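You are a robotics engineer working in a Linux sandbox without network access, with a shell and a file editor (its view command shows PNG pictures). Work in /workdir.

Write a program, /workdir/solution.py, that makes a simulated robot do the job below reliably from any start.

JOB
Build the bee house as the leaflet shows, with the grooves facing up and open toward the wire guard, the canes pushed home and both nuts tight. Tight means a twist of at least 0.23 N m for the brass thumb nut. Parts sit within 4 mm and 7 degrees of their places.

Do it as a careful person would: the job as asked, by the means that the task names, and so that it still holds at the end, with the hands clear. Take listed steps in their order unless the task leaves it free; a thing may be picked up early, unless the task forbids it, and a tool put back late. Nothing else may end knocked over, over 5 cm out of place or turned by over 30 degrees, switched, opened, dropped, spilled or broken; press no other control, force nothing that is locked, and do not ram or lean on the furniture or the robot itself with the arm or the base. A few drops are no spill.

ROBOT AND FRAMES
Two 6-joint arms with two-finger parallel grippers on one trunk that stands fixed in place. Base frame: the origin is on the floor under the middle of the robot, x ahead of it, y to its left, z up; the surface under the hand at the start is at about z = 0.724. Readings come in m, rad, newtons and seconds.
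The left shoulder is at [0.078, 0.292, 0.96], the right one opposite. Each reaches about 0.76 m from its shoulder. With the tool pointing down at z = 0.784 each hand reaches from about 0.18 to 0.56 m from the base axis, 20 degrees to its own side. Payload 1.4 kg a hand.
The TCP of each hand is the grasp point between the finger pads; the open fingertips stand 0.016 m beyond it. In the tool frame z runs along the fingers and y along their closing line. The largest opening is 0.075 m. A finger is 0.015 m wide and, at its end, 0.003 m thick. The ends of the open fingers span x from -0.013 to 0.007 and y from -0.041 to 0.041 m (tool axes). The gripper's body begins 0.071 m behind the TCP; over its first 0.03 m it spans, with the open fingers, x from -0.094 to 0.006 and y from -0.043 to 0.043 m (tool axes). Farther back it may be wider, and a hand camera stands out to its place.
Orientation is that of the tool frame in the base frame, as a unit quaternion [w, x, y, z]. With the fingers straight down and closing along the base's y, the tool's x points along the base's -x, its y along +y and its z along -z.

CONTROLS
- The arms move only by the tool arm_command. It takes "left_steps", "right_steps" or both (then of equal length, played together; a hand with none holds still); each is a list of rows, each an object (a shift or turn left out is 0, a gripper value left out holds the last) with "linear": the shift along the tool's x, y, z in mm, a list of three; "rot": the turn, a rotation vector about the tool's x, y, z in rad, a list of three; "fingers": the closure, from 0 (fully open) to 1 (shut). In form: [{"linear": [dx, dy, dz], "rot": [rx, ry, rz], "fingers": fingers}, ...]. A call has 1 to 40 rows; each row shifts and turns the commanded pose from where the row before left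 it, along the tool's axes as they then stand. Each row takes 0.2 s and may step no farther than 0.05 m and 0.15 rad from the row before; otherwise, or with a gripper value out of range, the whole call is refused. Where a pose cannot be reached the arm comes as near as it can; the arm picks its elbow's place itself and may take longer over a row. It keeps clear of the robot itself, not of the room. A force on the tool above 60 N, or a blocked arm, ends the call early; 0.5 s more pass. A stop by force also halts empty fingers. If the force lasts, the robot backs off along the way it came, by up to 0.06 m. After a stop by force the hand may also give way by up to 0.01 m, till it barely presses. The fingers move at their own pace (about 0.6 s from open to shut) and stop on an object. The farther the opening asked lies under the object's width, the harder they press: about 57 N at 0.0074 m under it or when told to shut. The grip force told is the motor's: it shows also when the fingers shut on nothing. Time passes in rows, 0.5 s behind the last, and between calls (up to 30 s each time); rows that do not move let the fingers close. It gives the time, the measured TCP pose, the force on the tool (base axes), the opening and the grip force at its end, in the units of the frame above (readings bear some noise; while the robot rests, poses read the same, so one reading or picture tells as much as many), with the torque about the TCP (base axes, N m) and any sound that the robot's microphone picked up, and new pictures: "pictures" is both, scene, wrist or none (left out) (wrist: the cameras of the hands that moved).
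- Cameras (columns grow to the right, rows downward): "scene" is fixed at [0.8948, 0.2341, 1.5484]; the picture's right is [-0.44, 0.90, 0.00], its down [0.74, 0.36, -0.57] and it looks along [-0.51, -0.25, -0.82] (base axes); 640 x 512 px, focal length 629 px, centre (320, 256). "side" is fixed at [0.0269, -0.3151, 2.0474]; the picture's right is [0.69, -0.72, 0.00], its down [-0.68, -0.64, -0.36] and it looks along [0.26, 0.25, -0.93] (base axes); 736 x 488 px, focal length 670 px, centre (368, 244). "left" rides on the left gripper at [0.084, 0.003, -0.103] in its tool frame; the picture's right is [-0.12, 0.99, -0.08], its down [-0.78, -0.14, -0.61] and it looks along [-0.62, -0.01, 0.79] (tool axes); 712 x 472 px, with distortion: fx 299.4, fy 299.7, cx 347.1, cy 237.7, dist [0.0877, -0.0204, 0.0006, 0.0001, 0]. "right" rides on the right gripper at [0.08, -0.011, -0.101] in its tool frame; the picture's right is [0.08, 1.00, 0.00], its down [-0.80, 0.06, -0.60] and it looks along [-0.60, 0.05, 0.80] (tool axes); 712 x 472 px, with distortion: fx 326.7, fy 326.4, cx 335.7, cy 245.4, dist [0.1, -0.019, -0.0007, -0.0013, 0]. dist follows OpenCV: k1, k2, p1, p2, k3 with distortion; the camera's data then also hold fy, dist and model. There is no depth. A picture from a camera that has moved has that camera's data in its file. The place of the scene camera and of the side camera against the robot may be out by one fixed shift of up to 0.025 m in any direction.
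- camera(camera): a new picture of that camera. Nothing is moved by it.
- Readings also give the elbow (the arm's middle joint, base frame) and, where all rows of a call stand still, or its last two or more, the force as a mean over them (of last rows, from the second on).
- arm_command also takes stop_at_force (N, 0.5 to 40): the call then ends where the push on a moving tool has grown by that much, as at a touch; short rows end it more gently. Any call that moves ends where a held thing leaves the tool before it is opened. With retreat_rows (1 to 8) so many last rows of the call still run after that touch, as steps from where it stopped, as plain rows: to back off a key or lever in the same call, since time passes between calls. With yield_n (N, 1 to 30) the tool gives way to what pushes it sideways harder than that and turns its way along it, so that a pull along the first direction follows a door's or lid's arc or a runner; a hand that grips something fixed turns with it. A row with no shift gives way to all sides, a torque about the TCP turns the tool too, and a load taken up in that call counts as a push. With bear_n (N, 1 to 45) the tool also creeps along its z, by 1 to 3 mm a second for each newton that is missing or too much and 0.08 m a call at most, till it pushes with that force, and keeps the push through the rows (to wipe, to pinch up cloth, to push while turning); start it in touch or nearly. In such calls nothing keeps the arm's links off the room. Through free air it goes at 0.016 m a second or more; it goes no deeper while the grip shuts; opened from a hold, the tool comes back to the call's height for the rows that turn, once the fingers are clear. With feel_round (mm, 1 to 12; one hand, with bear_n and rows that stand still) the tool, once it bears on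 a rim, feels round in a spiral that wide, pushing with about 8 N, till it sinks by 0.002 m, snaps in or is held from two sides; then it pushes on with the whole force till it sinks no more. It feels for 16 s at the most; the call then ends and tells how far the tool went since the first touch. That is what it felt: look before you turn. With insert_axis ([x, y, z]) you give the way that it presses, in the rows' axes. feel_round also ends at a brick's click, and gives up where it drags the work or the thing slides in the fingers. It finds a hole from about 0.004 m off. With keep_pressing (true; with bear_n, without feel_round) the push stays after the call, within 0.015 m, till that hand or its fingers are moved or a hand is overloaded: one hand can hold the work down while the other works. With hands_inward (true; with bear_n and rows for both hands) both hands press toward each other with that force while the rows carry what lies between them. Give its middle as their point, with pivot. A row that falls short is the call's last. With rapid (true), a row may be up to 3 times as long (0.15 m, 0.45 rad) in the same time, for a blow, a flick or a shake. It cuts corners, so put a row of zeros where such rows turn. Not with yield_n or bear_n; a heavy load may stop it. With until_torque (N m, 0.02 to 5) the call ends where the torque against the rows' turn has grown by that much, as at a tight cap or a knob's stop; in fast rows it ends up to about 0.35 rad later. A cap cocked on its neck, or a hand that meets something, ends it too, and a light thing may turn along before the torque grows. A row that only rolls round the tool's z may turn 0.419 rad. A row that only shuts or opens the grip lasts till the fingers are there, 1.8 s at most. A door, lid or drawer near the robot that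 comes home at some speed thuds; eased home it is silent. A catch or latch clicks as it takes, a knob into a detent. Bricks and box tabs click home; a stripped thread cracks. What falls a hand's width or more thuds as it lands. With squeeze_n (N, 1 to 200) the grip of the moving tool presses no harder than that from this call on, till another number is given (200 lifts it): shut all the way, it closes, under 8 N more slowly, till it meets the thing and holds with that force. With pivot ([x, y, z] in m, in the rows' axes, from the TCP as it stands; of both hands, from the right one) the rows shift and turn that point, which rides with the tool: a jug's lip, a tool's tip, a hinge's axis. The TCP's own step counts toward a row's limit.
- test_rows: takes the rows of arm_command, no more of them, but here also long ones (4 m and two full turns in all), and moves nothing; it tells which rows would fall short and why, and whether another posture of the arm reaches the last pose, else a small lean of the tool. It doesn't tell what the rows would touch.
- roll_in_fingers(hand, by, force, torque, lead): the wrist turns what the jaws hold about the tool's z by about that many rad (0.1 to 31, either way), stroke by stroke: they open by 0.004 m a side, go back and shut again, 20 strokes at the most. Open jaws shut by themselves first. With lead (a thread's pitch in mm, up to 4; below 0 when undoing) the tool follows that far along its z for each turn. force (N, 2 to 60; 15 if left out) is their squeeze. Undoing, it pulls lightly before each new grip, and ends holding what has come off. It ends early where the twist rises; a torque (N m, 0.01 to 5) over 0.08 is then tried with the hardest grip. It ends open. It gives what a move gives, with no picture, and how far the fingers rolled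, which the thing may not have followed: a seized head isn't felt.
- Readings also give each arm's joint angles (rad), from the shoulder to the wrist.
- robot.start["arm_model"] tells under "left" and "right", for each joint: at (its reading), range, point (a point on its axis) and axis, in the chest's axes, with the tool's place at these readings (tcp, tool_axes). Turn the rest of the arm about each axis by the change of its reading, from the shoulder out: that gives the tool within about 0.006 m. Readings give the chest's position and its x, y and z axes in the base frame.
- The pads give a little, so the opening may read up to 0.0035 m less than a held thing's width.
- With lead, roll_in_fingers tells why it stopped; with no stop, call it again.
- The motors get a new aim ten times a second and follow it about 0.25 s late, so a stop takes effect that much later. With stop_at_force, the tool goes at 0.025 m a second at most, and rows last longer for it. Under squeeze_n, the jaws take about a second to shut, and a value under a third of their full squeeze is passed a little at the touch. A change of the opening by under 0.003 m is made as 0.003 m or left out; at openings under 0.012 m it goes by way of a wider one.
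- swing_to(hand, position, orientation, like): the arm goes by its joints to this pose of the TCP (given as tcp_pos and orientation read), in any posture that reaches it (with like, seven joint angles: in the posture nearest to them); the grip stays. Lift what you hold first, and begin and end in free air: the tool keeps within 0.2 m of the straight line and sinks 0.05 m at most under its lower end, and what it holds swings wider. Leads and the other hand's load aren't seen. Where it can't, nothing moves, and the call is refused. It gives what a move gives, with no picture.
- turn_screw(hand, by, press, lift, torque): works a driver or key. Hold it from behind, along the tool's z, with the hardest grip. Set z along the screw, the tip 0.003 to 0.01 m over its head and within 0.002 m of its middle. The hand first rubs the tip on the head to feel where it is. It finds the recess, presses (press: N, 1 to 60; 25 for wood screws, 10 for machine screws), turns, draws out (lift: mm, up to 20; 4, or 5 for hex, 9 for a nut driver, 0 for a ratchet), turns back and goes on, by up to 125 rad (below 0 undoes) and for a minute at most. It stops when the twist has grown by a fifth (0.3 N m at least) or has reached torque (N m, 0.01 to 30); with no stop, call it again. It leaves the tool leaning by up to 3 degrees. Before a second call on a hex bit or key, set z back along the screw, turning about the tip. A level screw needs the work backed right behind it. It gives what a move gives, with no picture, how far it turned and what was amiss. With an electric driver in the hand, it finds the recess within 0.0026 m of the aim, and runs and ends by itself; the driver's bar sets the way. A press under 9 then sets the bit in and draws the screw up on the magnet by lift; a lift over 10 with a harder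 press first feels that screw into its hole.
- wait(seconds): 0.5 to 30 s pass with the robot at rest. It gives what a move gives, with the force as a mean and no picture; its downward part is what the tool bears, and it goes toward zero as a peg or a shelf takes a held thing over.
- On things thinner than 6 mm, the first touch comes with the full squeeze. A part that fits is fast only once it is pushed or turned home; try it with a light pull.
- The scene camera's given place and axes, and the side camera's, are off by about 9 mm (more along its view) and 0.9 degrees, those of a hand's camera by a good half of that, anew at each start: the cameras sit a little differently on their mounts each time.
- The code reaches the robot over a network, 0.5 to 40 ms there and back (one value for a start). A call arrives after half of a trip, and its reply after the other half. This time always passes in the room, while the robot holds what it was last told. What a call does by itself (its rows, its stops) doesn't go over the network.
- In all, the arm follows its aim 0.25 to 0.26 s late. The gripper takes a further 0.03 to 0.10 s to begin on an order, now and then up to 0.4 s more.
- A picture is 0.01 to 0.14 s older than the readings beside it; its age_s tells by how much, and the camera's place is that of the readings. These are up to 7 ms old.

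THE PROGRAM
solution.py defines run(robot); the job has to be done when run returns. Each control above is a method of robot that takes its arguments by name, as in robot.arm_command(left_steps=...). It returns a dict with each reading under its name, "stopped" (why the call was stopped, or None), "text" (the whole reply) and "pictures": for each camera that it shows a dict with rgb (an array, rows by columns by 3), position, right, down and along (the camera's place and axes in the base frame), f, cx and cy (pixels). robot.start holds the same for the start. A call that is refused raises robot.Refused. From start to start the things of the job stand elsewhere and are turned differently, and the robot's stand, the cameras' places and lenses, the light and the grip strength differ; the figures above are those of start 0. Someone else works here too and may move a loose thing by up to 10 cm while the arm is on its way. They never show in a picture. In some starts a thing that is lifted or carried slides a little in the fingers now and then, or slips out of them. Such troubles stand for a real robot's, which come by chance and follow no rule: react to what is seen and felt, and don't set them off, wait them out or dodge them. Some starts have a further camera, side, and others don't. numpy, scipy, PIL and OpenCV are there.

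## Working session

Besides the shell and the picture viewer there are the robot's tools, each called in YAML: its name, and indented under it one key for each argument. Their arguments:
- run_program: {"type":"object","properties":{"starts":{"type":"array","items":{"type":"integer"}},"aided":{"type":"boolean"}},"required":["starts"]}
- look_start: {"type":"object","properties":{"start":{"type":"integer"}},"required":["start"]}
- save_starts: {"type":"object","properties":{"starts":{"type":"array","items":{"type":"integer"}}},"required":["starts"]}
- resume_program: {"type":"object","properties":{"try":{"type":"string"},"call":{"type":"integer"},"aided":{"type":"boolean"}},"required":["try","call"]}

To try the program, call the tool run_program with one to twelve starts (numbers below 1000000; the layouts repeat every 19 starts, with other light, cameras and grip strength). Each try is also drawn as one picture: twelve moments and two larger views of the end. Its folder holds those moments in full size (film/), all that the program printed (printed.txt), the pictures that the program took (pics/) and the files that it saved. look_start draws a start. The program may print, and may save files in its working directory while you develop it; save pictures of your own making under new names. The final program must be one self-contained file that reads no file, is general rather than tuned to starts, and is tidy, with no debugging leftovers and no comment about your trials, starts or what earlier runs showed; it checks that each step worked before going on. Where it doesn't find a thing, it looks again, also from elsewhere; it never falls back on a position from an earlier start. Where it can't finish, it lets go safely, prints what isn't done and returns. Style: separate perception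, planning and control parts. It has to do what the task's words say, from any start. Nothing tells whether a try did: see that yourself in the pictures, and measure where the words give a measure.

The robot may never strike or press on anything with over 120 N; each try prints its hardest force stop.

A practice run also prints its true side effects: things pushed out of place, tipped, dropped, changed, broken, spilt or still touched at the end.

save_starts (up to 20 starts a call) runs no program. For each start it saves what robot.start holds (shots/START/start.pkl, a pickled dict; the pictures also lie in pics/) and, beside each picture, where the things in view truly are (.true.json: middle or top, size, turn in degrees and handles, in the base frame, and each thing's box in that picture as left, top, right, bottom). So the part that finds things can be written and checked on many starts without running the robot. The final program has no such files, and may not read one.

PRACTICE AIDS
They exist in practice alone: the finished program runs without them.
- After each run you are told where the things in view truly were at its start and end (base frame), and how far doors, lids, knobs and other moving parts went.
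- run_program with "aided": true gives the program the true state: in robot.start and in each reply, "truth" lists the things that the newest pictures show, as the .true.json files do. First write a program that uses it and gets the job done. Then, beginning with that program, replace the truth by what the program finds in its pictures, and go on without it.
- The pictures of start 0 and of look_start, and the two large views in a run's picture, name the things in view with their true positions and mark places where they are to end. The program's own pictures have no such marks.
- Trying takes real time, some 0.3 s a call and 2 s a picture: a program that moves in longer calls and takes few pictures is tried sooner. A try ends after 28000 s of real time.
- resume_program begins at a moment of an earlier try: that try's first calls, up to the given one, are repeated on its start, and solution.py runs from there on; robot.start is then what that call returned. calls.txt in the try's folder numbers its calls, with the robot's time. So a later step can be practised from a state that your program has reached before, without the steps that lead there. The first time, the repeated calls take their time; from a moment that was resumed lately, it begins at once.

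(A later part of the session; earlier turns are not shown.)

run_program:
  starts: [0,1,2,3,4,5,6,7,8,9]

```text
start 0: the program ran to its end; ended at 20 s after 8 calls; force stops 0; side effects: none; picture: runs/013_start0/film.png
truly, at the start (base frame, m): bee house floor middle [0.5, -0.059, 0.787], turned -98.0 degrees; pale nest tray middle [0.316, 0.156, 0.732], turned 76.0 degrees; pale nest tray middle [0.327, -0.199, 0.732], turned -89.0 degrees; pale nest tray middle [0.289, -0.282, 0.732], turned 76.0 degrees; dark nest tray middle [0.363, 0.223, 0.732], turned 82.0 degrees; dark nest tray middle [0.293, -0.372, 0.732], turned -112.0 degrees; dark nest tray middle [0.315, -0.006, 0.732], turned 48.0 degrees; cane block middle [0.321, -0.112, 0.736], turned 90.0 degrees; cane block middle [0.325, 0.085, 0.736], turned -110.0 degrees; bamboo cane middle [0.534, 0.351, 0.736], turned -93.0 degrees; bamboo cane middle [0.532, 0.321, 0.736], turned -93.0 degrees; bamboo cane middle [0.53, 0.288, 0.736], turned -93.0 degrees; bamboo cane middle [0.528, 0.256, 0.736], turned -93.0 degrees; short wall middle [0.496, -0.196, 0.775], turned -3.0 degrees; long wall middle [0.491, -0.28, 0.775], turned -3.0 degrees; short wall middle [0.493, -0.252, 0.775], turned -3.0 degrees
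truly, at the end (base frame, m): bee house floor middle [0.5, -0.059, 0.787], turned -98.0 degrees; pale nest tray middle [0.316, 0.156, 0.732], turned 76.0 degrees; pale nest tray middle [0.327, -0.199, 0.732], turned -89.0 degrees; pale nest tray middle [0.289, -0.282, 0.732], turned 76.0 degrees; dark nest tray middle [0.363, 0.223, 0.732], turned 82.0 degrees; dark nest tray middle [0.293, -0.372, 0.732], turned -112.0 degrees; dark nest tray middle [0.315, -0.006, 0.732], turned 48.0 degrees; cane block middle [0.321, -0.112, 0.736], turned 90.0 degrees; cane block middle [0.325, 0.085, 0.736], turned -110.0 degrees; bamboo cane middle [0.534, 0.351, 0.736], turned -93.0 degrees; bamboo cane middle [0.532, 0.321, 0.736], turned -93.0 degrees; bamboo cane middle [0.53, 0.288, 0.736], turned -93.0 degrees; bamboo cane middle [0.528, 0.256, 0.736], turned -93.0 degrees; short wall middle [0.496, -0.196, 0.775], turned -3.0 degrees; long wall middle [0.491, -0.28, 0.775], turned -3.0 degrees; short wall middle [0.493, -0.252, 0.775], turned -3.0 degrees
real 24

start 1: the program ran to its end; ended at 21 s after 8 calls; force stops 0; side effects: none; picture: runs/013_start1/film.png
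truly, at the start (base frame, m): bee house floor middle [0.513, -0.057, 0.777], turned -103.0 degrees; pale nest tray middle [0.431, 0.32, 0.722], turned -122.0 degrees; pale nest tray middle [0.394, 0.234, 0.722], turned 86.0 degrees; pale nest tray middle [0.297, -0.239, 0.722], turned 82.0 degrees; dark nest tray middle [0.291, -0.161, 0.722], turned 73.0 degrees; dark nest tray middle [0.265, -0.349, 0.722], turned 132.0 degrees; dark nest tray middle [0.367, 0.158, 0.722], turned 89.0 degrees; cane block middle [0.329, 0.079, 0.726], turned -79.0 degrees; cane block middle [0.337, -0.04, 0.726], turned -131.0 degrees; bamboo cane middle [0.634, 0.36, 0.726], turned -104.0 degrees; bamboo cane middle [0.629, 0.33, 0.726], turned -104.0 degrees; bamboo cane middle [0.618, 0.298, 0.726], turned -104.0 degrees; bamboo cane middle [0.611, 0.267, 0.726], turned -104.0 degrees; short wall middle [0.498, -0.172, 0.765], turned -14.0 degrees; long wall middle [0.491, -0.199, 0.765], turned -14.0 degrees; short wall middle [0.484, -0.226, 0.765], turned -14.0 degrees
truly, at the end (base frame, m): bee house floor middle [0.513, -0.057, 0.777], turned -103.0 degrees; pale nest tray middle [0.431, 0.32, 0.722], turned -122.0 degrees; pale nest tray middle [0.394, 0.234, 0.722], turned 86.0 degrees; pale nest tray middle [0.297, -0.239, 0.722], turned 82.0 degrees; dark nest tray middle [0.291, -0.161, 0.722], turned 73.0 degrees; dark nest tray middle [0.265, -0.349, 0.722], turned 132.0 degrees; dark nest tray middle [0.367, 0.158, 0.722], turned 89.0 degrees; cane block middle [0.329, 0.079, 0.726], turned -79.0 degrees; cane block middle [0.337, -0.04, 0.726], turned -131.0 degrees; bamboo cane middle [0.634, 0.36, 0.726], turned -104.0 degrees; bamboo cane middle [0.629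, 0.33, 0.726], turned -104.0 degrees; bamboo cane middle [0.618, 0.298, 0.726], turned -104.0 degrees; bamboo cane middle [0.611, 0.267, 0.726], turned -104.0 degrees; short wall middle [0.498, -0.172, 0.765], turned -14.0 degrees; long wall middle [0.491, -0.199, 0.765], turned -14.0 degrees; short wall middle [0.484, -0.226, 0.765], turned -14.0 degrees
real 26

start 2: the program ran to its end; ended at 20 s after 8 calls; force stops 0; side effects: none; picture: runs/013_start2/film.png
truly, at the start (base frame, m): bee house floor middle [0.516, 0.009, 0.782], turned -80.0 degrees; pale nest tray middle [0.346, -0.227, 0.727], turned 95.0 degrees; pale nest tray middle [0.349, -0.127, 0.727], turned -167.0 degrees; pale nest tray middle [0.318, 0.066, 0.727], turned 104.0 degrees; dark nest tray middle [0.336, 0.239, 0.727], turned -116.0 degrees; dark nest tray middle [0.381, -0.301, 0.727], turned 96.0 degrees; dark nest tray middle [0.311, 0.346, 0.727], turned 106.0 degrees; cane block middle [0.37, 0.149, 0.731], turned -93.0 degrees; cane block middle [0.321, -0.027, 0.731], turned -101.0 degrees; bamboo cane middle [0.49, 0.431, 0.731], turned -85.0 degrees; bamboo cane middle [0.493, 0.401, 0.731], turned -85.0 degrees; bamboo cane middle [0.496, 0.367, 0.731], turned -85.0 degrees; bamboo cane middle [0.499, 0.335, 0.731], turned -85.0 degrees; short wall middle [0.537, -0.116, 0.77], turned 5.0 degrees; long wall middle [0.539, -0.144, 0.77], turned 5.0 degrees; short wall middle [0.542, -0.172, 0.77], turned 5.0 degrees
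truly, at the end (base frame, m): bee house floor middle [0.516, 0.009, 0.782], turned -80.0 degrees; pale nest tray middle [0.346, -0.227, 0.727], turned 95.0 degrees; pale nest tray middle [0.349, -0.127, 0.727], turned -167.0 degrees; pale nest tray middle [0.318, 0.066, 0.727], turned 104.0 degrees; dark nest tray middle [0.336, 0.239, 0.727], turned -116.0 degrees; dark nest tray middle [0.381, -0.301, 0.727], turned 96.0 degrees; dark nest tray middle [0.311, 0.346, 0.727], turned 106.0 degrees; cane block middle [0.37, 0.149, 0.731], turned -93.0 degrees; cane block middle [0.321, -0.027, 0.731], turned -101.0 degrees; bamboo cane middle [0.49, 0.431, 0.731], turned -85.0 degrees; bamboo cane middle [0.493, 0.401, 0.731], turned -85.0 degrees; bamboo cane middle [0.496, 0.367, 0.731], turned -85.0 degrees; bamboo cane middle [0.499, 0.335, 0.731], turned -85.0 degrees; short wall middle [0.537, -0.116, 0.77], turned 5.0 degrees; long wall middle [0.539, -0.144, 0.77], turned 5.0 degrees; short wall middle [0.542, -0.172, 0.77], turned 5.0 degrees
real 24

start 3: the program ran to its end; ended at 21 s after 8 calls; force stops 0; side effects: none; picture: runs/013_start3/film.png
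truly, at the start (base frame, m): bee house floor middle [0.468, -0.051, 0.788], turned -102.0 degrees; pale nest tray middle [0.29, 0.017, 0.733], turned -105.0 degrees; pale nest tray middle [0.263, -0.381, 0.733], turned 35.0 degrees; pale nest tray middle [0.272, 0.133, 0.733], turned -127.0 degrees; dark nest tray middle [0.322, 0.234, 0.733], turned 146.0 degrees; dark nest tray middle [0.273, -0.195, 0.733], turned 106.0 degrees; dark nest tray middle [0.247, -0.282, 0.733], turned -106.0 degrees; cane block middle [0.282, 0.388, 0.737], turned -102.0 degrees; cane block middle [0.241, -0.082, 0.737], turned 21.0 degrees; bamboo cane middle [0.475, 0.379, 0.737], turned -91.0 degrees; bamboo cane middle [0.474, 0.349, 0.737], turned -91.0 degrees; bamboo cane middle [0.473, 0.315, 0.737], turned -91.0 degrees; bamboo cane middle [0.461, 0.268, 0.737], turned -92.0 degrees; short wall middle [0.457, -0.17, 0.776], turned -1.0 degrees; long wall middle [0.455, -0.254, 0.776], turned -1.0 degrees; short wall middle [0.455, -0.226, 0.776], turned -1.0 degrees
truly, at the end (base frame, m): bee house floor middle [0.468, -0.051, 0.788], turned -102.0 degrees; pale nest tray middle [0.29, 0.017, 0.733], turned -105.0 degrees; pale nest tray middle [0.263, -0.381, 0.733], turned 35.0 degrees; pale nest tray middle [0.272, 0.133, 0.733], turned -127.0 degrees; dark nest tray middle [0.322, 0.234, 0.733], turned 146.0 degrees; dark nest tray middle [0.273, -0.195, 0.733], turned 106.0 degrees; dark nest tray middle [0.247, -0.282, 0.733], turned -106.0 degrees; cane block middle [0.282, 0.388, 0.737], turned -102.0 degrees; cane block middle [0.241, -0.082, 0.737], turned 21.0 degrees; bamboo cane middle [0.475, 0.379, 0.737], turned -91.0 degrees; bamboo cane middle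 [0.474, 0.349, 0.737], turned -91.0 degrees; bamboo cane middle [0.473, 0.315, 0.737], turned -91.0 degrees; bamboo cane middle [0.461, 0.268, 0.737], turned -92.0 degrees; short wall middle [0.457, -0.17, 0.776], turned -1.0 degrees; long wall middle [0.455, -0.254, 0.776], turned -1.0 degrees; short wall middle [0.455, -0.226, 0.776], turned -1.0 degrees
real 26

start 4: the program ran to its end; ended at 21 s after 8 calls; force stops 0; side effects: none; picture: runs/013_start4/film.png
truly, at the start (base frame, m): bee house floor middle [0.515, -0.153, 0.785], turned 69.0 degrees; pale nest tray middle [0.278, -0.396, 0.73], turned 12.0 degrees; pale nest tray middle [0.332, -0.164, 0.73], turned 64.0 degrees; pale nest tray middle [0.407, 0.264, 0.73], turned 124.0 degrees; dark nest tray middle [0.343, -0.08, 0.73], turned 90.0 degrees; dark nest tray middle [0.225, -0.514, 0.73], turned 1.0 degrees; dark nest tray middle [0.311, -0.271, 0.73], turned -76.0 degrees; cane block middle [0.384, 0.022, 0.734], turned 79.0 degrees; cane block middle [0.384, 0.117, 0.734], turned 78.0 degrees; bamboo cane middle [0.614, 0.233, 0.734], turned -103.0 degrees; bamboo cane middle [0.588, 0.208, 0.734], turned -103.0 degrees; bamboo cane middle [0.599, 0.171, 0.734], turned -103.0 degrees; bamboo cane middle [0.597, 0.139, 0.734], turned -104.0 degrees; short wall middle [0.484, -0.3, 0.773], turned -13.0 degrees; long wall middle [0.465, -0.382, 0.773], turned -13.0 degrees; short wall middle [0.471, -0.355, 0.773], turned -13.0 degrees
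truly, at the end (base frame, m): bee house floor middle [0.515, -0.153, 0.785], turned 69.0 degrees; pale nest tray middle [0.278, -0.396, 0.73], turned 12.0 degrees; pale nest tray middle [0.332, -0.164, 0.73], turned 64.0 degrees; pale nest tray middle [0.407, 0.264, 0.73], turned 124.0 degrees; dark nest tray middle [0.343, -0.08, 0.73], turned 90.0 degrees; dark nest tray middle [0.225, -0.514, 0.73], turned 1.0 degrees; dark nest tray middle [0.311, -0.271, 0.73], turned -76.0 degrees; cane block middle [0.384, 0.022, 0.734], turned 79.0 degrees; cane block middle [0.384, 0.117, 0.734], turned 78.0 degrees; bamboo cane middle [0.614, 0.233, 0.734], turned -103.0 degrees; bamboo cane middle [0.588, 0.208, 0.734], turned -103.0 degrees; bamboo cane middle [0.599, 0.171, 0.734], turned -103.0 degrees; bamboo cane middle [0.597, 0.139, 0.734], turned -104.0 degrees; short wall middle [0.484, -0.3, 0.773], turned -13.0 degrees; long wall middle [0.465, -0.382, 0.773], turned -13.0 degrees; short wall middle [0.471, -0.355, 0.773], turned -13.0 degrees
real 24

start 5: the program ran to its end; ended at 20 s after 8 calls; force stops 0; side effects: none; picture: runs/013_start5/film.png
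truly, at the start (base frame, m): bee house floor middle [0.431, -0.012, 0.778], turned 13.0 degrees; pale nest tray middle [0.282, -0.048, 0.723], turned 114.0 degrees; pale nest tray middle [0.241, -0.338, 0.723], turned 0.0 degrees; pale nest tray middle [0.225, 0.132, 0.723], turned -87.0 degrees; dark nest tray middle [0.229, 0.346, 0.723], turned -41.0 degrees; dark nest tray middle [0.261, -0.166, 0.723], turned 89.0 degrees; dark nest tray middle [0.384, -0.275, 0.723], turned -83.0 degrees; cane block middle [0.265, 0.062, 0.727], turned -95.0 degrees; cane block middle [0.228, 0.206, 0.727], turned -71.0 degrees; bamboo cane middle [0.414, 0.436, 0.727], turned -86.0 degrees; bamboo cane middle [0.416, 0.406, 0.727], turned -86.0 degrees; bamboo cane middle [0.425, 0.373, 0.727], turned -85.0 degrees; bamboo cane middle [0.421, 0.34, 0.727], turned -86.0 degrees; short wall middle [0.449, -0.112, 0.766], turned 4.0 degrees; long wall middle [0.451, -0.14, 0.766], turned 4.0 degrees; short wall middle [0.453, -0.168, 0.766], turned 4.0 degrees
truly, at the end (base frame, m): bee house floor middle [0.431, -0.012, 0.778], turned 13.0 degrees; pale nest tray middle [0.282, -0.048, 0.723], turned 114.0 degrees; pale nest tray middle [0.241, -0.338, 0.723], turned 0.0 degrees; pale nest tray middle [0.225, 0.132, 0.723], turned -87.0 degrees; dark nest tray middle [0.229, 0.346, 0.723], turned -41.0 degrees; dark nest tray middle [0.261, -0.166, 0.723], turned 89.0 degrees; dark nest tray middle [0.384, -0.275, 0.723], turned -83.0 degrees; cane block middle [0.265, 0.062, 0.727], turned -95.0 degrees; cane block middle [0.228, 0.206, 0.727], turned -71.0 degrees; bamboo cane middle [0.414, 0.436, 0.727], turned -86.0 degrees; bamboo cane middle [0.416, 0.406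, 0.727], turned -86.0 degrees; bamboo cane middle [0.425, 0.373, 0.727], turned -85.0 degrees; bamboo cane middle [0.421, 0.34, 0.727], turned -86.0 degrees; short wall middle [0.449, -0.112, 0.766], turned 4.0 degrees; long wall middle [0.451, -0.14, 0.766], turned 4.0 degrees; short wall middle [0.453, -0.168, 0.766], turned 4.0 degrees
real 26

start 6: the program ran to its end; ended at 20 s after 8 calls; force stops 0; side effects: none; picture: runs/013_start6/film.png
truly, at the start (base frame, m): bee house floor middle [0.522, 0.023, 0.778], turned -71.0 degrees; pale nest tray middle [0.371, -0.38, 0.723], turned 69.0 degrees; pale nest tray middle [0.334, -0.137, 0.723], turned -100.0 degrees; pale nest tray middle [0.373, -0.062, 0.723], turned -86.0 degrees; dark nest tray middle [0.355, 0.044, 0.723], turned 24.0 degrees; dark nest tray middle [0.33, 0.343, 0.723], turned 105.0 degrees; dark nest tray middle [0.359, -0.26, 0.723], turned -91.0 degrees; cane block middle [0.325, 0.183, 0.727], turned 106.0 degrees; cane block middle [0.632, 0.351, 0.727], turned -178.0 degrees; bamboo cane middle [0.465, 0.451, 0.727], turned -82.0 degrees; bamboo cane middle [0.47, 0.421, 0.727], turned -82.0 degrees; bamboo cane middle [0.475, 0.388, 0.727], turned -82.0 degrees; bamboo cane middle [0.49, 0.359, 0.727], turned -82.0 degrees; short wall middle [0.54, -0.093, 0.766], turned 8.0 degrees; long wall middle [0.552, -0.176, 0.766], turned -172.0 degrees; short wall middle [0.548, -0.149, 0.766], turned 8.0 degrees
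truly, at the end (base frame, m): bee house floor middle [0.522, 0.023, 0.778], turned -71.0 degrees; pale nest tray middle [0.371, -0.38, 0.723], turned 69.0 degrees; pale nest tray middle [0.334, -0.137, 0.723], turned -100.0 degrees; pale nest tray middle [0.373, -0.062, 0.723], turned -86.0 degrees; dark nest tray middle [0.355, 0.044, 0.723], turned 24.0 degrees; dark nest tray middle [0.33, 0.343, 0.723], turned 105.0 degrees; dark nest tray middle [0.359, -0.26, 0.723], turned -91.0 degrees; cane block middle [0.325, 0.183, 0.727], turned 106.0 degrees; cane block middle [0.632, 0.351, 0.727], turned -178.0 degrees; bamboo cane middle [0.465, 0.451, 0.727], turned -82.0 degrees; bamboo cane middle [0.47, 0.421, 0.727], turned -82.0 degrees; bamboo cane middle [0.475, 0.388, 0.727], turned -82.0 degrees; bamboo cane middle [0.49, 0.359, 0.727], turned -82.0 degrees; short wall middle [0.54, -0.093, 0.766], turned 8.0 degrees; long wall middle [0.552, -0.176, 0.766], turned -172.0 degrees; short wall middle [0.548, -0.149, 0.766], turned 8.0 degrees
real 24

start 7: the program ran to its end; ended at 20 s after 8 calls; force stops 0; side effects: none; picture: runs/013_start7/film.png
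truly, at the start (base frame, m): bee house floor middle [0.452, 0.001, 0.784], turned -86.0 degrees; pale nest tray middle [0.266, 0.355, 0.729], turned 53.0 degrees; pale nest tray middle [0.293, 0.076, 0.729], turned -110.0 degrees; pale nest tray middle [0.26, 0.168, 0.729], turned -61.0 degrees; dark nest tray middle [0.257, 0.255, 0.729], turned -87.0 degrees; dark nest tray middle [0.282, -0.344, 0.729], turned 157.0 degrees; dark nest tray middle [0.279, -0.109, 0.729], turned -61.0 degrees; cane block middle [0.283, -0.224, 0.733], turned 92.0 degrees; cane block middle [0.283, -0.026, 0.733], turned 120.0 degrees; bamboo cane middle [0.42, 0.433, 0.733], turned -84.0 degrees; bamboo cane middle [0.423, 0.403, 0.733], turned -84.0 degrees; bamboo cane middle [0.426, 0.37, 0.733], turned -84.0 degrees; bamboo cane middle [0.429, 0.338, 0.733], turned -84.0 degrees; short wall middle [0.471, -0.114, 0.772], turned 6.0 degrees; long wall middle [0.474, -0.141, 0.772], turned 6.0 degrees; short wall middle [0.477, -0.169, 0.772], turned 6.0 degrees
truly, at the end (base frame, m): bee house floor middle [0.452, 0.001, 0.784], turned -86.0 degrees; pale nest tray middle [0.266, 0.355, 0.729], turned 53.0 degrees; pale nest tray middle [0.293, 0.076, 0.729], turned -110.0 degrees; pale nest tray middle [0.26, 0.168, 0.729], turned -61.0 degrees; dark nest tray middle [0.257, 0.255, 0.729], turned -87.0 degrees; dark nest tray middle [0.282, -0.344, 0.729], turned 157.0 degrees; dark nest tray middle [0.279, -0.109, 0.729], turned -61.0 degrees; cane block middle [0.283, -0.224, 0.733], turned 92.0 degrees; cane block middle [0.283, -0.026, 0.733], turned 120.0 degrees; bamboo cane middle [0.42, 0.433, 0.733], turned -84.0 degrees; bamboo cane middle [0.423, 0.403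, 0.733], turned -84.0 degrees; bamboo cane middle [0.426, 0.37, 0.733], turned -84.0 degrees; bamboo cane middle [0.429, 0.338, 0.733], turned -84.0 degrees; short wall middle [0.471, -0.114, 0.772], turned 6.0 degrees; long wall middle [0.474, -0.141, 0.772], turned 6.0 degrees; short wall middle [0.477, -0.169, 0.772], turned 6.0 degrees
real 23

start 8: the program ran to its end; ended at 21 s after 8 calls; force stops 0; side effects: none; picture: runs/013_start8/film.png
truly, at the start (base frame, m): bee house floor middle [0.52, -0.135, 0.79], turned -90.0 degrees; pale nest tray middle [0.402, 0.123, 0.735], turned 85.0 degrees; pale nest tray middle [0.294, -0.341, 0.735], turned 90.0 degrees; pale nest tray middle [0.247, -0.445, 0.735], turned 137.0 degrees; dark nest tray middle [0.31, -0.068, 0.735], turned -178.0 degrees; dark nest tray middle [0.402, -0.052, 0.735], turned -175.0 degrees; dark nest tray middle [0.303, -0.245, 0.735], turned 94.0 degrees; cane block middle [0.343, 0.048, 0.739], turned -96.0 degrees; cane block middle [0.479, 0.25, 0.739], turned 140.0 degrees; bamboo cane middle [0.603, 0.284, 0.739], turned -100.0 degrees; bamboo cane middle [0.599, 0.253, 0.739], turned -100.0 degrees; bamboo cane middle [0.591, 0.221, 0.739], turned -100.0 degrees; bamboo cane middle [0.586, 0.189, 0.739], turned -100.0 degrees; short wall middle [0.502, -0.256, 0.778], turned -10.0 degrees; long wall middle [0.497, -0.284, 0.778], turned -10.0 degrees; short wall middle [0.493, -0.312, 0.778], turned -10.0 degrees
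truly, at the end (base frame, m): bee house floor middle [0.52, -0.135, 0.79], turned -90.0 degrees; pale nest tray middle [0.402, 0.123, 0.735], turned 85.0 degrees; pale nest tray middle [0.294, -0.341, 0.735], turned 90.0 degrees; pale nest tray middle [0.247, -0.445, 0.735], turned 137.0 degrees; dark nest tray middle [0.31, -0.068, 0.735], turned -178.0 degrees; dark nest tray middle [0.402, -0.052, 0.735], turned -175.0 degrees; dark nest tray middle [0.303, -0.245, 0.735], turned 94.0 degrees; cane block middle [0.343, 0.048, 0.739], turned -96.0 degrees; cane block middle [0.479, 0.25, 0.739], turned 140.0 degrees; bamboo cane middle [0.603, 0.284, 0.739], turned -100.0 degrees; bamboo cane middle [0.599, 0.253, 0.739], turned -100.0 degrees; bamboo cane middle [0.591, 0.221, 0.739], turned -100.0 degrees; bamboo cane middle [0.586, 0.189, 0.739], turned -100.0 degrees; short wall middle [0.502, -0.256, 0.778], turned -10.0 degrees; long wall middle [0.497, -0.284, 0.778], turned -10.0 degrees; short wall middle [0.493, -0.312, 0.778], turned -10.0 degrees
real 25

start 9: the program ran to its end; ended at 20 s after 8 calls; force stops 0; side effects: none; picture: runs/013_start9/film.png
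truly, at the start (base frame, m): bee house floor middle [0.424, -0.13, 0.78], turned -97.0 degrees; pale nest tray middle [0.259, -0.292, 0.725], turned -96.0 degrees; pale nest tray middle [0.265, 0.044, 0.725], turned -95.0 degrees; pale nest tray middle [0.247, -0.161, 0.725], turned 101.0 degrees; dark nest tray middle [0.256, 0.113, 0.725], turned -94.0 degrees; dark nest tray middle [0.232, -0.502, 0.725], turned 18.0 degrees; dark nest tray middle [0.249, -0.032, 0.725], turned 73.0 degrees; cane block middle [0.279, -0.387, 0.729], turned 160.0 degrees; cane block middle [0.242, 0.201, 0.729], turned -96.0 degrees; bamboo cane middle [0.471, 0.281, 0.729], turned -94.0 degrees; bamboo cane middle [0.468, 0.249, 0.729], turned -94.0 degrees; bamboo cane middle [0.466, 0.216, 0.729], turned -94.0 degrees; bamboo cane middle [0.464, 0.184, 0.729], turned -94.0 degrees; short wall middle [0.43, -0.268, 0.768], turned -4.0 degrees; long wall middle [0.428, -0.296, 0.768], turned -4.0 degrees; short wall middle [0.426, -0.324, 0.768], turned -4.0 degrees
truly, at the end (base frame, m): bee house floor middle [0.424, -0.13, 0.78], turned -97.0 degrees; pale nest tray middle [0.259, -0.292, 0.725], turned -96.0 degrees; pale nest tray middle [0.265, 0.044, 0.725], turned -95.0 degrees; pale nest tray middle [0.247, -0.161, 0.725], turned 101.0 degrees; dark nest tray middle [0.256, 0.113, 0.725], turned -94.0 degrees; dark nest tray middle [0.232, -0.502, 0.725], turned 18.0 degrees; dark nest tray middle [0.249, -0.032, 0.725], turned 73.0 degrees; cane block middle [0.279, -0.387, 0.729], turned 160.0 degrees; cane block middle [0.242, 0.201, 0.729], turned -96.0 degrees; bamboo cane middle [0.471, 0.281, 0.729], turned -94.0 degrees; bamboo cane middle [0.468,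 0.249, 0.729], turned -94.0 degrees; bamboo cane middle [0.466, 0.216, 0.729], turned -94.0 degrees; bamboo cane middle [0.464, 0.184, 0.729], turned -94.0 degrees; short wall middle [0.43, -0.268, 0.768], turned -4.0 degrees; long wall middle [0.428, -0.296, 0.768], turned -4.0 degrees; short wall middle [0.426, -0.324, 0.768], turned -4.0 degrees
real 23
```

run_program:
  starts: [10,11,12,13,14,15,16,17,18]

```text
start 10: the program ran to its end; ended at 20 s after 8 calls; force stops 0; side effects: none; picture: runs/014_start10/film.png
truly, at the start (base frame, m): bee house floor middle [0.406, -0.04, 0.781], turned -87.0 degrees; pale nest tray middle [0.319, -0.33, 0.726], turned -87.0 degrees; pale nest tray middle [0.262, -0.236, 0.726], turned -81.0 degrees; pale nest tray middle [0.206, 0.086, 0.726], turned -88.0 degrees; dark nest tray middle [0.26, 0.164, 0.726], turned -75.0 degrees; dark nest tray middle [0.278, -0.486, 0.726], turned -153.0 degrees; dark nest tray middle [0.259, 0.244, 0.726], turned -85.0 degrees; cane block middle [0.241, -0.018, 0.73], turned -57.0 degrees; cane block middle [0.265, -0.119, 0.73], turned -31.0 degrees; bamboo cane middle [0.393, 0.375, 0.73], turned -83.0 degrees; bamboo cane middle [0.396, 0.345, 0.73], turned -83.0 degrees; bamboo cane middle [0.4, 0.312, 0.73], turned -83.0 degrees; bamboo cane middle [0.411, 0.281, 0.73], turned -85.0 degrees; short wall middle [0.451, -0.171, 0.769], turned 7.0 degrees; long wall middle [0.454, -0.199, 0.769], turned 7.0 degrees; short wall middle [0.457, -0.226, 0.769], turned 7.0 degrees
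truly, at the end (base frame, m): bee house floor middle [0.406, -0.04, 0.781], turned -87.0 degrees; pale nest tray middle [0.319, -0.33, 0.726], turned -87.0 degrees; pale nest tray middle [0.262, -0.236, 0.726], turned -81.0 degrees; pale nest tray middle [0.206, 0.086, 0.726], turned -88.0 degrees; dark nest tray middle [0.26, 0.164, 0.726], turned -75.0 degrees; dark nest tray middle [0.278, -0.486, 0.726], turned -153.0 degrees; dark nest tray middle [0.259, 0.244, 0.726], turned -85.0 degrees; cane block middle [0.241, -0.018, 0.73], turned -57.0 degrees; cane block middle [0.265, -0.119, 0.73], turned -31.0 degrees; bamboo cane middle [0.393, 0.375, 0.73], turned -83.0 degrees; bamboo cane middle [0.396, 0.345, 0.73], turned -83.0 degrees; bamboo cane middle [0.4, 0.312, 0.73], turned -83.0 degrees; bamboo cane middle [0.411, 0.281, 0.73], turned -85.0 degrees; short wall middle [0.451, -0.171, 0.769], turned 7.0 degrees; long wall middle [0.454, -0.199, 0.769], turned 7.0 degrees; short wall middle [0.457, -0.226, 0.769], turned 7.0 degrees
real 26

start 11: the program ran to its end; ended at 20 s after 8 calls; force stops 0; side effects: none; picture: runs/014_start11/film.png
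truly, at the start (base frame, m): bee house floor middle [0.438, -0.113, 0.782], turned -92.0 degrees; pale nest tray middle [0.35, 0.197, 0.727], turned 114.0 degrees; pale nest tray middle [0.247, -0.257, 0.727], turned -108.0 degrees; pale nest tray middle [0.243, -0.392, 0.727], turned -65.0 degrees; dark nest tray middle [0.262, 0.112, 0.727], turned -90.0 degrees; dark nest tray middle [0.483, -0.415, 0.727], turned 93.0 degrees; dark nest tray middle [0.289, -0.151, 0.727], turned -131.0 degrees; cane block middle [0.257, -0.038, 0.731], turned -115.0 degrees; cane block middle [0.315, 0.042, 0.731], turned 109.0 degrees; bamboo cane middle [0.48, 0.292, 0.73], turned -92.0 degrees; bamboo cane middle [0.479, 0.261, 0.73], turned -92.0 degrees; bamboo cane middle [0.478, 0.228, 0.73], turned -92.0 degrees; bamboo cane middle [0.477, 0.196, 0.73], turned -92.0 degrees; short wall middle [0.456, -0.257, 0.77], turned -2.0 degrees; long wall middle [0.455, -0.285, 0.77], turned -2.0 degrees; short wall middle [0.454, -0.313, 0.77], turned -2.0 degrees
truly, at the end (base frame, m): bee house floor middle [0.438, -0.113, 0.782], turned -92.0 degrees; pale nest tray middle [0.35, 0.197, 0.727], turned 114.0 degrees; pale nest tray middle [0.247, -0.257, 0.727], turned -108.0 degrees; pale nest tray middle [0.243, -0.392, 0.727], turned -65.0 degrees; dark nest tray middle [0.262, 0.112, 0.727], turned -90.0 degrees; dark nest tray middle [0.483, -0.415, 0.727], turned 93.0 degrees; dark nest tray middle [0.289, -0.151, 0.727], turned -131.0 degrees; cane block middle [0.257, -0.038, 0.731], turned -115.0 degrees; cane block middle [0.315, 0.042, 0.731], turned 109.0 degrees; bamboo cane middle [0.48, 0.292, 0.73], turned -92.0 degrees; bamboo cane middle [0.479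, 0.261, 0.73], turned -92.0 degrees; bamboo cane middle [0.478, 0.228, 0.73], turned -92.0 degrees; bamboo cane middle [0.477, 0.196, 0.73], turned -92.0 degrees; short wall middle [0.456, -0.257, 0.77], turned -2.0 degrees; long wall middle [0.455, -0.285, 0.77], turned -2.0 degrees; short wall middle [0.454, -0.313, 0.77], turned -2.0 degrees
real 25

start 12: the program ran to its end; ended at 20 s after 8 calls; force stops 0; side effects: none; picture: runs/014_start12/film.png
truly, at the start (base frame, m): bee house floor middle [0.547, -0.027, 0.791], turned -85.0 degrees; pale nest tray middle [0.421, 0.37, 0.736], turned -102.0 degrees; pale nest tray middle [0.345, -0.316, 0.736], turned -77.0 degrees; pale nest tray middle [0.357, 0.061, 0.736], turned -114.0 degrees; dark nest tray middle [0.338, -0.145, 0.736], turned -93.0 degrees; dark nest tray middle [0.353, -0.044, 0.736], turned -6.0 degrees; dark nest tray middle [0.341, -0.214, 0.736], turned -97.0 degrees; cane block middle [0.352, 0.141, 0.74], turned 87.0 degrees; cane block middle [0.37, 0.225, 0.74], turned 86.0 degrees; bamboo cane middle [0.577, 0.41, 0.739], turned -93.0 degrees; bamboo cane middle [0.582, 0.378, 0.739], turned -94.0 degrees; bamboo cane middle [0.58, 0.346, 0.739], turned -93.0 degrees; bamboo cane middle [0.55, 0.317, 0.739], turned -94.0 degrees; short wall middle [0.541, -0.138, 0.779], turned -3.0 degrees; long wall middle [0.54, -0.166, 0.779], turned -3.0 degrees; short wall middle [0.538, -0.194, 0.779], turned -3.0 degrees
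truly, at the end (base frame, m): bee house floor middle [0.547, -0.027, 0.791], turned -85.0 degrees; pale nest tray middle [0.421, 0.37, 0.736], turned -102.0 degrees; pale nest tray middle [0.345, -0.316, 0.736], turned -77.0 degrees; pale nest tray middle [0.357, 0.061, 0.736], turned -114.0 degrees; dark nest tray middle [0.338, -0.145, 0.736], turned -93.0 degrees; dark nest tray middle [0.353, -0.044, 0.736], turned -6.0 degrees; dark nest tray middle [0.341, -0.214, 0.736], turned -97.0 degrees; cane block middle [0.352, 0.141, 0.74], turned 87.0 degrees; cane block middle [0.37, 0.225, 0.74], turned 86.0 degrees; bamboo cane middle [0.577, 0.41, 0.739], turned -93.0 degrees; bamboo cane middle [0.582, 0.378, 0.739], turned -94.0 degrees; bamboo cane middle [0.58, 0.346, 0.739], turned -93.0 degrees; bamboo cane middle [0.55, 0.317, 0.739], turned -94.0 degrees; short wall middle [0.541, -0.138, 0.779], turned -3.0 degrees; long wall middle [0.54, -0.166, 0.779], turned -3.0 degrees; short wall middle [0.538, -0.194, 0.779], turned -3.0 degrees
real 26

start 13: the program ran to its end; ended at 20 s after 8 calls; force stops 0; side effects: none; picture: runs/014_start13/film.png
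truly, at the start (base frame, m): bee house floor middle [0.456, -0.051, 0.783], turned -95.0 degrees; pale nest tray middle [0.291, 0.367, 0.728], turned -160.0 degrees; pale nest tray middle [0.316, -0.26, 0.728], turned -103.0 degrees; pale nest tray middle [0.29, -0.364, 0.728], turned -24.0 degrees; dark nest tray middle [0.325, -0.048, 0.728], turned 178.0 degrees; dark nest tray middle [0.244, -0.055, 0.728], turned -170.0 degrees; dark nest tray middle [0.278, -0.152, 0.728], turned -94.0 degrees; cane block middle [0.279, 0.065, 0.732], turned -101.0 degrees; cane block middle [0.304, 0.186, 0.732], turned 174.0 degrees; bamboo cane middle [0.48, 0.381, 0.731], turned -89.0 degrees; bamboo cane middle [0.48, 0.35, 0.731], turned -89.0 degrees; bamboo cane middle [0.48, 0.317, 0.731], turned -89.0 degrees; bamboo cane middle [0.481, 0.285, 0.731], turned -89.0 degrees; short wall middle [0.482, -0.169, 0.771], turned 1.0 degrees; long wall middle [0.482, -0.197, 0.771], turned 1.0 degrees; short wall middle [0.483, -0.225, 0.771], turned 1.0 degrees
truly, at the end (base frame, m): bee house floor middle [0.456, -0.051, 0.783], turned -95.0 degrees; pale nest tray middle [0.291, 0.367, 0.728], turned -160.0 degrees; pale nest tray middle [0.316, -0.26, 0.728], turned -103.0 degrees; pale nest tray middle [0.29, -0.364, 0.728], turned -24.0 degrees; dark nest tray middle [0.325, -0.048, 0.728], turned 178.0 degrees; dark nest tray middle [0.244, -0.055, 0.728], turned -170.0 degrees; dark nest tray middle [0.278, -0.152, 0.728], turned -94.0 degrees; cane block middle [0.279, 0.065, 0.732], turned -101.0 degrees; cane block middle [0.304, 0.186, 0.732], turned 174.0 degrees; bamboo cane middle [0.48, 0.381, 0.731], turned -89.0 degrees; bamboo cane middle [0.48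, 0.35, 0.731], turned -89.0 degrees; bamboo cane middle [0.48, 0.317, 0.731], turned -89.0 degrees; bamboo cane middle [0.481, 0.285, 0.731], turned -89.0 degrees; short wall middle [0.482, -0.169, 0.771], turned 1.0 degrees; long wall middle [0.482, -0.197, 0.771], turned 1.0 degrees; short wall middle [0.483, -0.225, 0.771], turned 1.0 degrees
real 25

start 14: the program ran to its end; ended at 20 s after 8 calls; force stops 0; side effects: none; picture: runs/014_start14/film.png
truly, at the start (base frame, m): bee house floor middle [0.434, -0.005, 0.777], turned -79.0 degrees; pale nest tray middle [0.303, 0.042, 0.722], turned -164.0 degrees; pale nest tray middle [0.242, 0.256, 0.722], turned -86.0 degrees; pale nest tray middle [0.286, -0.147, 0.722], turned -84.0 degrees; dark nest tray middle [0.244, 0.16, 0.722], turned -84.0 degrees; dark nest tray middle [0.263, -0.345, 0.722], turned 168.0 degrees; dark nest tray middle [0.32, -0.211, 0.722], turned 97.0 degrees; cane block middle [0.252, 0.332, 0.726], turned -80.0 degrees; cane block middle [0.296, -0.062, 0.726], turned -66.0 degrees; bamboo cane middle [0.451, 0.415, 0.726], turned -88.0 degrees; bamboo cane middle [0.452, 0.385, 0.726], turned -88.0 degrees; bamboo cane middle [0.453, 0.351, 0.726], turned -88.0 degrees; bamboo cane middle [0.446, 0.32, 0.726], turned -88.0 degrees; short wall middle [0.465, -0.134, 0.765], turned 2.0 degrees; long wall middle [0.466, -0.162, 0.765], turned 2.0 degrees; short wall middle [0.466, -0.19, 0.765], turned 2.0 degrees
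truly, at the end (base frame, m): bee house floor middle [0.434, -0.005, 0.777], turned -79.0 degrees; pale nest tray middle [0.303, 0.042, 0.722], turned -164.0 degrees; pale nest tray middle [0.242, 0.256, 0.722], turned -86.0 degrees; pale nest tray middle [0.286, -0.147, 0.722], turned -84.0 degrees; dark nest tray middle [0.244, 0.16, 0.722], turned -84.0 degrees; dark nest tray middle [0.263, -0.345, 0.722], turned 168.0 degrees; dark nest tray middle [0.32, -0.211, 0.722], turned 97.0 degrees; cane block middle [0.252, 0.332, 0.726], turned -80.0 degrees; cane block middle [0.296, -0.062, 0.726], turned -66.0 degrees; bamboo cane middle [0.451, 0.415, 0.726], turned -88.0 degrees; bamboo cane middle [0.452, 0.385, 0.726], turned -88.0 degrees; bamboo cane middle [0.453, 0.351, 0.726], turned -88.0 degrees; bamboo cane middle [0.446, 0.32, 0.726], turned -88.0 degrees; short wall middle [0.465, -0.134, 0.765], turned 2.0 degrees; long wall middle [0.466, -0.162, 0.765], turned 2.0 degrees; short wall middle [0.466, -0.19, 0.765], turned 2.0 degrees
real 28

start 15: the program ran to its end; ended at 20 s after 8 calls; force stops 0; side effects: none; picture: runs/014_start15/film.png
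truly, at the start (base frame, m): bee house floor middle [0.473, -0.116, 0.787], turned -90.0 degrees; pale nest tray middle [0.265, -0.339, 0.732], turned -49.0 degrees; pale nest tray middle [0.22, -0.144, 0.732], turned 132.0 degrees; pale nest tray middle [0.305, 0.065, 0.732], turned -79.0 degrees; dark nest tray middle [0.273, 0.322, 0.732], turned -72.0 degrees; dark nest tray middle [0.202, -0.492, 0.732], turned -127.0 degrees; dark nest tray middle [0.32, -0.208, 0.732], turned 8.0 degrees; cane block middle [0.299, 0.191, 0.736], turned -163.0 degrees; cane block middle [0.259, -0.007, 0.736], turned -89.0 degrees; bamboo cane middle [0.5, 0.293, 0.736], turned -96.0 degrees; bamboo cane middle [0.506, 0.261, 0.736], turned -95.0 degrees; bamboo cane middle [0.482, 0.232, 0.736], turned -96.0 degrees; bamboo cane middle [0.49, 0.197, 0.736], turned -96.0 degrees; short wall middle [0.438, -0.253, 0.775], turned -6.0 degrees; long wall middle [0.435, -0.281, 0.775], turned -6.0 degrees; short wall middle [0.432, -0.309, 0.775], turned -6.0 degrees
truly, at the end (base frame, m): bee house floor middle [0.473, -0.116, 0.787], turned -90.0 degrees; pale nest tray middle [0.265, -0.339, 0.732], turned -49.0 degrees; pale nest tray middle [0.22, -0.144, 0.732], turned 132.0 degrees; pale nest tray middle [0.305, 0.065, 0.732], turned -79.0 degrees; dark nest tray middle [0.273, 0.322, 0.732], turned -72.0 degrees; dark nest tray middle [0.202, -0.492, 0.732], turned -127.0 degrees; dark nest tray middle [0.32, -0.208, 0.732], turned 8.0 degrees; cane block middle [0.299, 0.191, 0.736], turned -163.0 degrees; cane block middle [0.259, -0.007, 0.736], turned -89.0 degrees; bamboo cane middle [0.5, 0.293, 0.736], turned -96.0 degrees; bamboo cane middle [0.506,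 0.261, 0.736], turned -95.0 degrees; bamboo cane middle [0.482, 0.232, 0.736], turned -96.0 degrees; bamboo cane middle [0.49, 0.197, 0.736], turned -96.0 degrees; short wall middle [0.438, -0.253, 0.775], turned -6.0 degrees; long wall middle [0.435, -0.281, 0.775], turned -6.0 degrees; short wall middle [0.432, -0.309, 0.775], turned -6.0 degrees
real 25

start 16: the program ran to its end; ended at 20 s after 8 calls; force stops 0; side effects: none; picture: runs/014_start16/film.png
truly, at the start (base frame, m): bee house floor middle [0.42, -0.089, 0.785], turned -85.0 degrees; pale nest tray middle [0.3, -0.166, 0.73], turned -173.0 degrees; pale nest tray middle [0.225, -0.429, 0.73], turned 152.0 degrees; pale nest tray middle [0.269, -0.009, 0.73], turned 122.0 degrees; dark nest tray middle [0.211, -0.126, 0.73], turned 143.0 degrees; dark nest tray middle [0.232, 0.305, 0.73], turned -136.0 degrees; dark nest tray middle [0.235, -0.3, 0.73], turned -58.0 degrees; cane block middle [0.211, 0.15, 0.734], turned -80.0 degrees; cane block middle [0.228, 0.063, 0.734], turned -81.0 degrees; bamboo cane middle [0.428, 0.32, 0.734], turned -90.0 degrees; bamboo cane middle [0.428, 0.289, 0.734], turned -90.0 degrees; bamboo cane middle [0.428, 0.256, 0.734], turned -90.0 degrees; bamboo cane middle [0.428, 0.224, 0.734], turned -90.0 degrees; short wall middle [0.424, -0.23, 0.773], turned 0.0 degrees; long wall middle [0.424, -0.258, 0.773], turned 0.0 degrees; short wall middle [0.424, -0.286, 0.773], turned 0.0 degrees
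truly, at the end (base frame, m): bee house floor middle [0.42, -0.089, 0.785], turned -85.0 degrees; pale nest tray middle [0.3, -0.166, 0.73], turned -173.0 degrees; pale nest tray middle [0.225, -0.429, 0.73], turned 152.0 degrees; pale nest tray middle [0.269, -0.009, 0.73], turned 122.0 degrees; dark nest tray middle [0.211, -0.126, 0.73], turned 143.0 degrees; dark nest tray middle [0.232, 0.305, 0.73], turned -136.0 degrees; dark nest tray middle [0.235, -0.3, 0.73], turned -58.0 degrees; cane block middle [0.211, 0.15, 0.734], turned -80.0 degrees; cane block middle [0.228, 0.063, 0.734], turned -81.0 degrees; bamboo cane middle [0.428, 0.32, 0.734], turned -90.0 degrees; bamboo cane middle [0.428, 0.289, 0.734], turned -90.0 degrees; bamboo cane middle [0.428, 0.256, 0.734], turned -90.0 degrees; bamboo cane middle [0.428, 0.224, 0.734], turned -90.0 degrees; short wall middle [0.424, -0.23, 0.773], turned 0.0 degrees; long wall middle [0.424, -0.258, 0.773], turned 0.0 degrees; short wall middle [0.424, -0.286, 0.773], turned 0.0 degrees
real 24

start 17: the program ran to its end; ended at 20 s after 8 calls; force stops 0; side effects: none; picture: runs/014_start17/film.png
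truly, at the start (base frame, m): bee house floor middle [0.477, -0.052, 0.787], turned -106.0 degrees; pale nest tray middle [0.244, -0.427, 0.732], turned -8.0 degrees; pale nest tray middle [0.333, 0.303, 0.732], turned 69.0 degrees; pale nest tray middle [0.321, 0.19, 0.732], turned 80.0 degrees; dark nest tray middle [0.256, -0.186, 0.732], turned 90.0 degrees; dark nest tray middle [0.282, 0.032, 0.732], turned -68.0 degrees; dark nest tray middle [0.311, -0.08, 0.732], turned -80.0 degrees; cane block middle [0.307, 0.115, 0.736], turned 85.0 degrees; cane block middle [0.236, -0.302, 0.736], turned -156.0 degrees; bamboo cane middle [0.53, 0.362, 0.735], turned -98.0 degrees; bamboo cane middle [0.526, 0.332, 0.735], turned -98.0 degrees; bamboo cane middle [0.521, 0.299, 0.735], turned -98.0 degrees; bamboo cane middle [0.502, 0.27, 0.735], turned -99.0 degrees; short wall middle [0.451, -0.181, 0.775], turned -8.0 degrees; long wall middle [0.447, -0.209, 0.775], turned -8.0 degrees; short wall middle [0.444, -0.237, 0.775], turned -8.0 degrees
truly, at the end (base frame, m): bee house floor middle [0.477, -0.052, 0.787], turned -106.0 degrees; pale nest tray middle [0.244, -0.427, 0.732], turned -8.0 degrees; pale nest tray middle [0.333, 0.303, 0.732], turned 69.0 degrees; pale nest tray middle [0.321, 0.19, 0.732], turned 80.0 degrees; dark nest tray middle [0.256, -0.186, 0.732], turned 90.0 degrees; dark nest tray middle [0.282, 0.032, 0.732], turned -68.0 degrees; dark nest tray middle [0.311, -0.08, 0.732], turned -80.0 degrees; cane block middle [0.307, 0.115, 0.736], turned 85.0 degrees; cane block middle [0.236, -0.302, 0.736], turned -156.0 degrees; bamboo cane middle [0.53, 0.362, 0.735], turned -98.0 degrees; bamboo cane middle [0.526, 0.332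, 0.735], turned -98.0 degrees; bamboo cane middle [0.521, 0.299, 0.735], turned -98.0 degrees; bamboo cane middle [0.502, 0.27, 0.735], turned -99.0 degrees; short wall middle [0.451, -0.181, 0.775], turned -8.0 degrees; long wall middle [0.447, -0.209, 0.775], turned -8.0 degrees; short wall middle [0.444, -0.237, 0.775], turned -8.0 degrees
real 28

start 18: the program ran to its end; ended at 20 s after 8 calls; force stops 0; side effects: none; picture: runs/014_start18/film.png
truly, at the start (base frame, m): bee house floor middle [0.534, -0.028, 0.78], turned -78.0 degrees; pale nest tray middle [0.316, -0.095, 0.725], turned -98.0 degrees; pale nest tray middle [0.364, -0.227, 0.725], turned 1.0 degrees; pale nest tray middle [0.343, 0.372, 0.725], turned -12.0 degrees; dark nest tray middle [0.307, 0.247, 0.725], turned -88.0 degrees; dark nest tray middle [0.327, -0.335, 0.725], turned -70.0 degrees; dark nest tray middle [0.292, 0.071, 0.725], turned -86.0 degrees; cane block middle [0.362, 0.0, 0.729], turned -94.0 degrees; cane block middle [0.342, -0.45, 0.729], turned -19.0 degrees; bamboo cane middle [0.485, 0.4, 0.729], turned -86.0 degrees; bamboo cane middle [0.487, 0.369, 0.729], turned -86.0 degrees; bamboo cane middle [0.489, 0.336, 0.729], turned -86.0 degrees; bamboo cane middle [0.501, 0.285, 0.729], turned -86.0 degrees; short wall middle [0.516, -0.149, 0.768], turned 4.0 degrees; long wall middle [0.518, -0.177, 0.768], turned 4.0 degrees; short wall middle [0.52, -0.205, 0.768], turned 4.0 degrees
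truly, at the end (base frame, m): bee house floor middle [0.534, -0.028, 0.78], turned -78.0 degrees; pale nest tray middle [0.316, -0.095, 0.725], turned -98.0 degrees; pale nest tray middle [0.364, -0.227, 0.725], turned 1.0 degrees; pale nest tray middle [0.343, 0.372, 0.725], turned -12.0 degrees; dark nest tray middle [0.307, 0.247, 0.725], turned -88.0 degrees; dark nest tray middle [0.327, -0.335, 0.725], turned -70.0 degrees; dark nest tray middle [0.292, 0.071, 0.725], turned -86.0 degrees; cane block middle [0.362, 0.0, 0.729], turned -94.0 degrees; cane block middle [0.342, -0.45, 0.729], turned -19.0 degrees; bamboo cane middle [0.485, 0.4, 0.729], turned -86.0 degrees; bamboo cane middle [0.487, 0.369, 0.729], turned -86.0 degrees; bamboo cane middle [0.489, 0.336, 0.729], turned -86.0 degrees; bamboo cane middle [0.501, 0.285, 0.729], turned -86.0 degrees; short wall middle [0.516, -0.149, 0.768], turned 4.0 degrees; long wall middle [0.518, -0.177, 0.768], turned 4.0 degrees; short wall middle [0.52, -0.205, 0.768], turned 4.0 degrees
real 26
```

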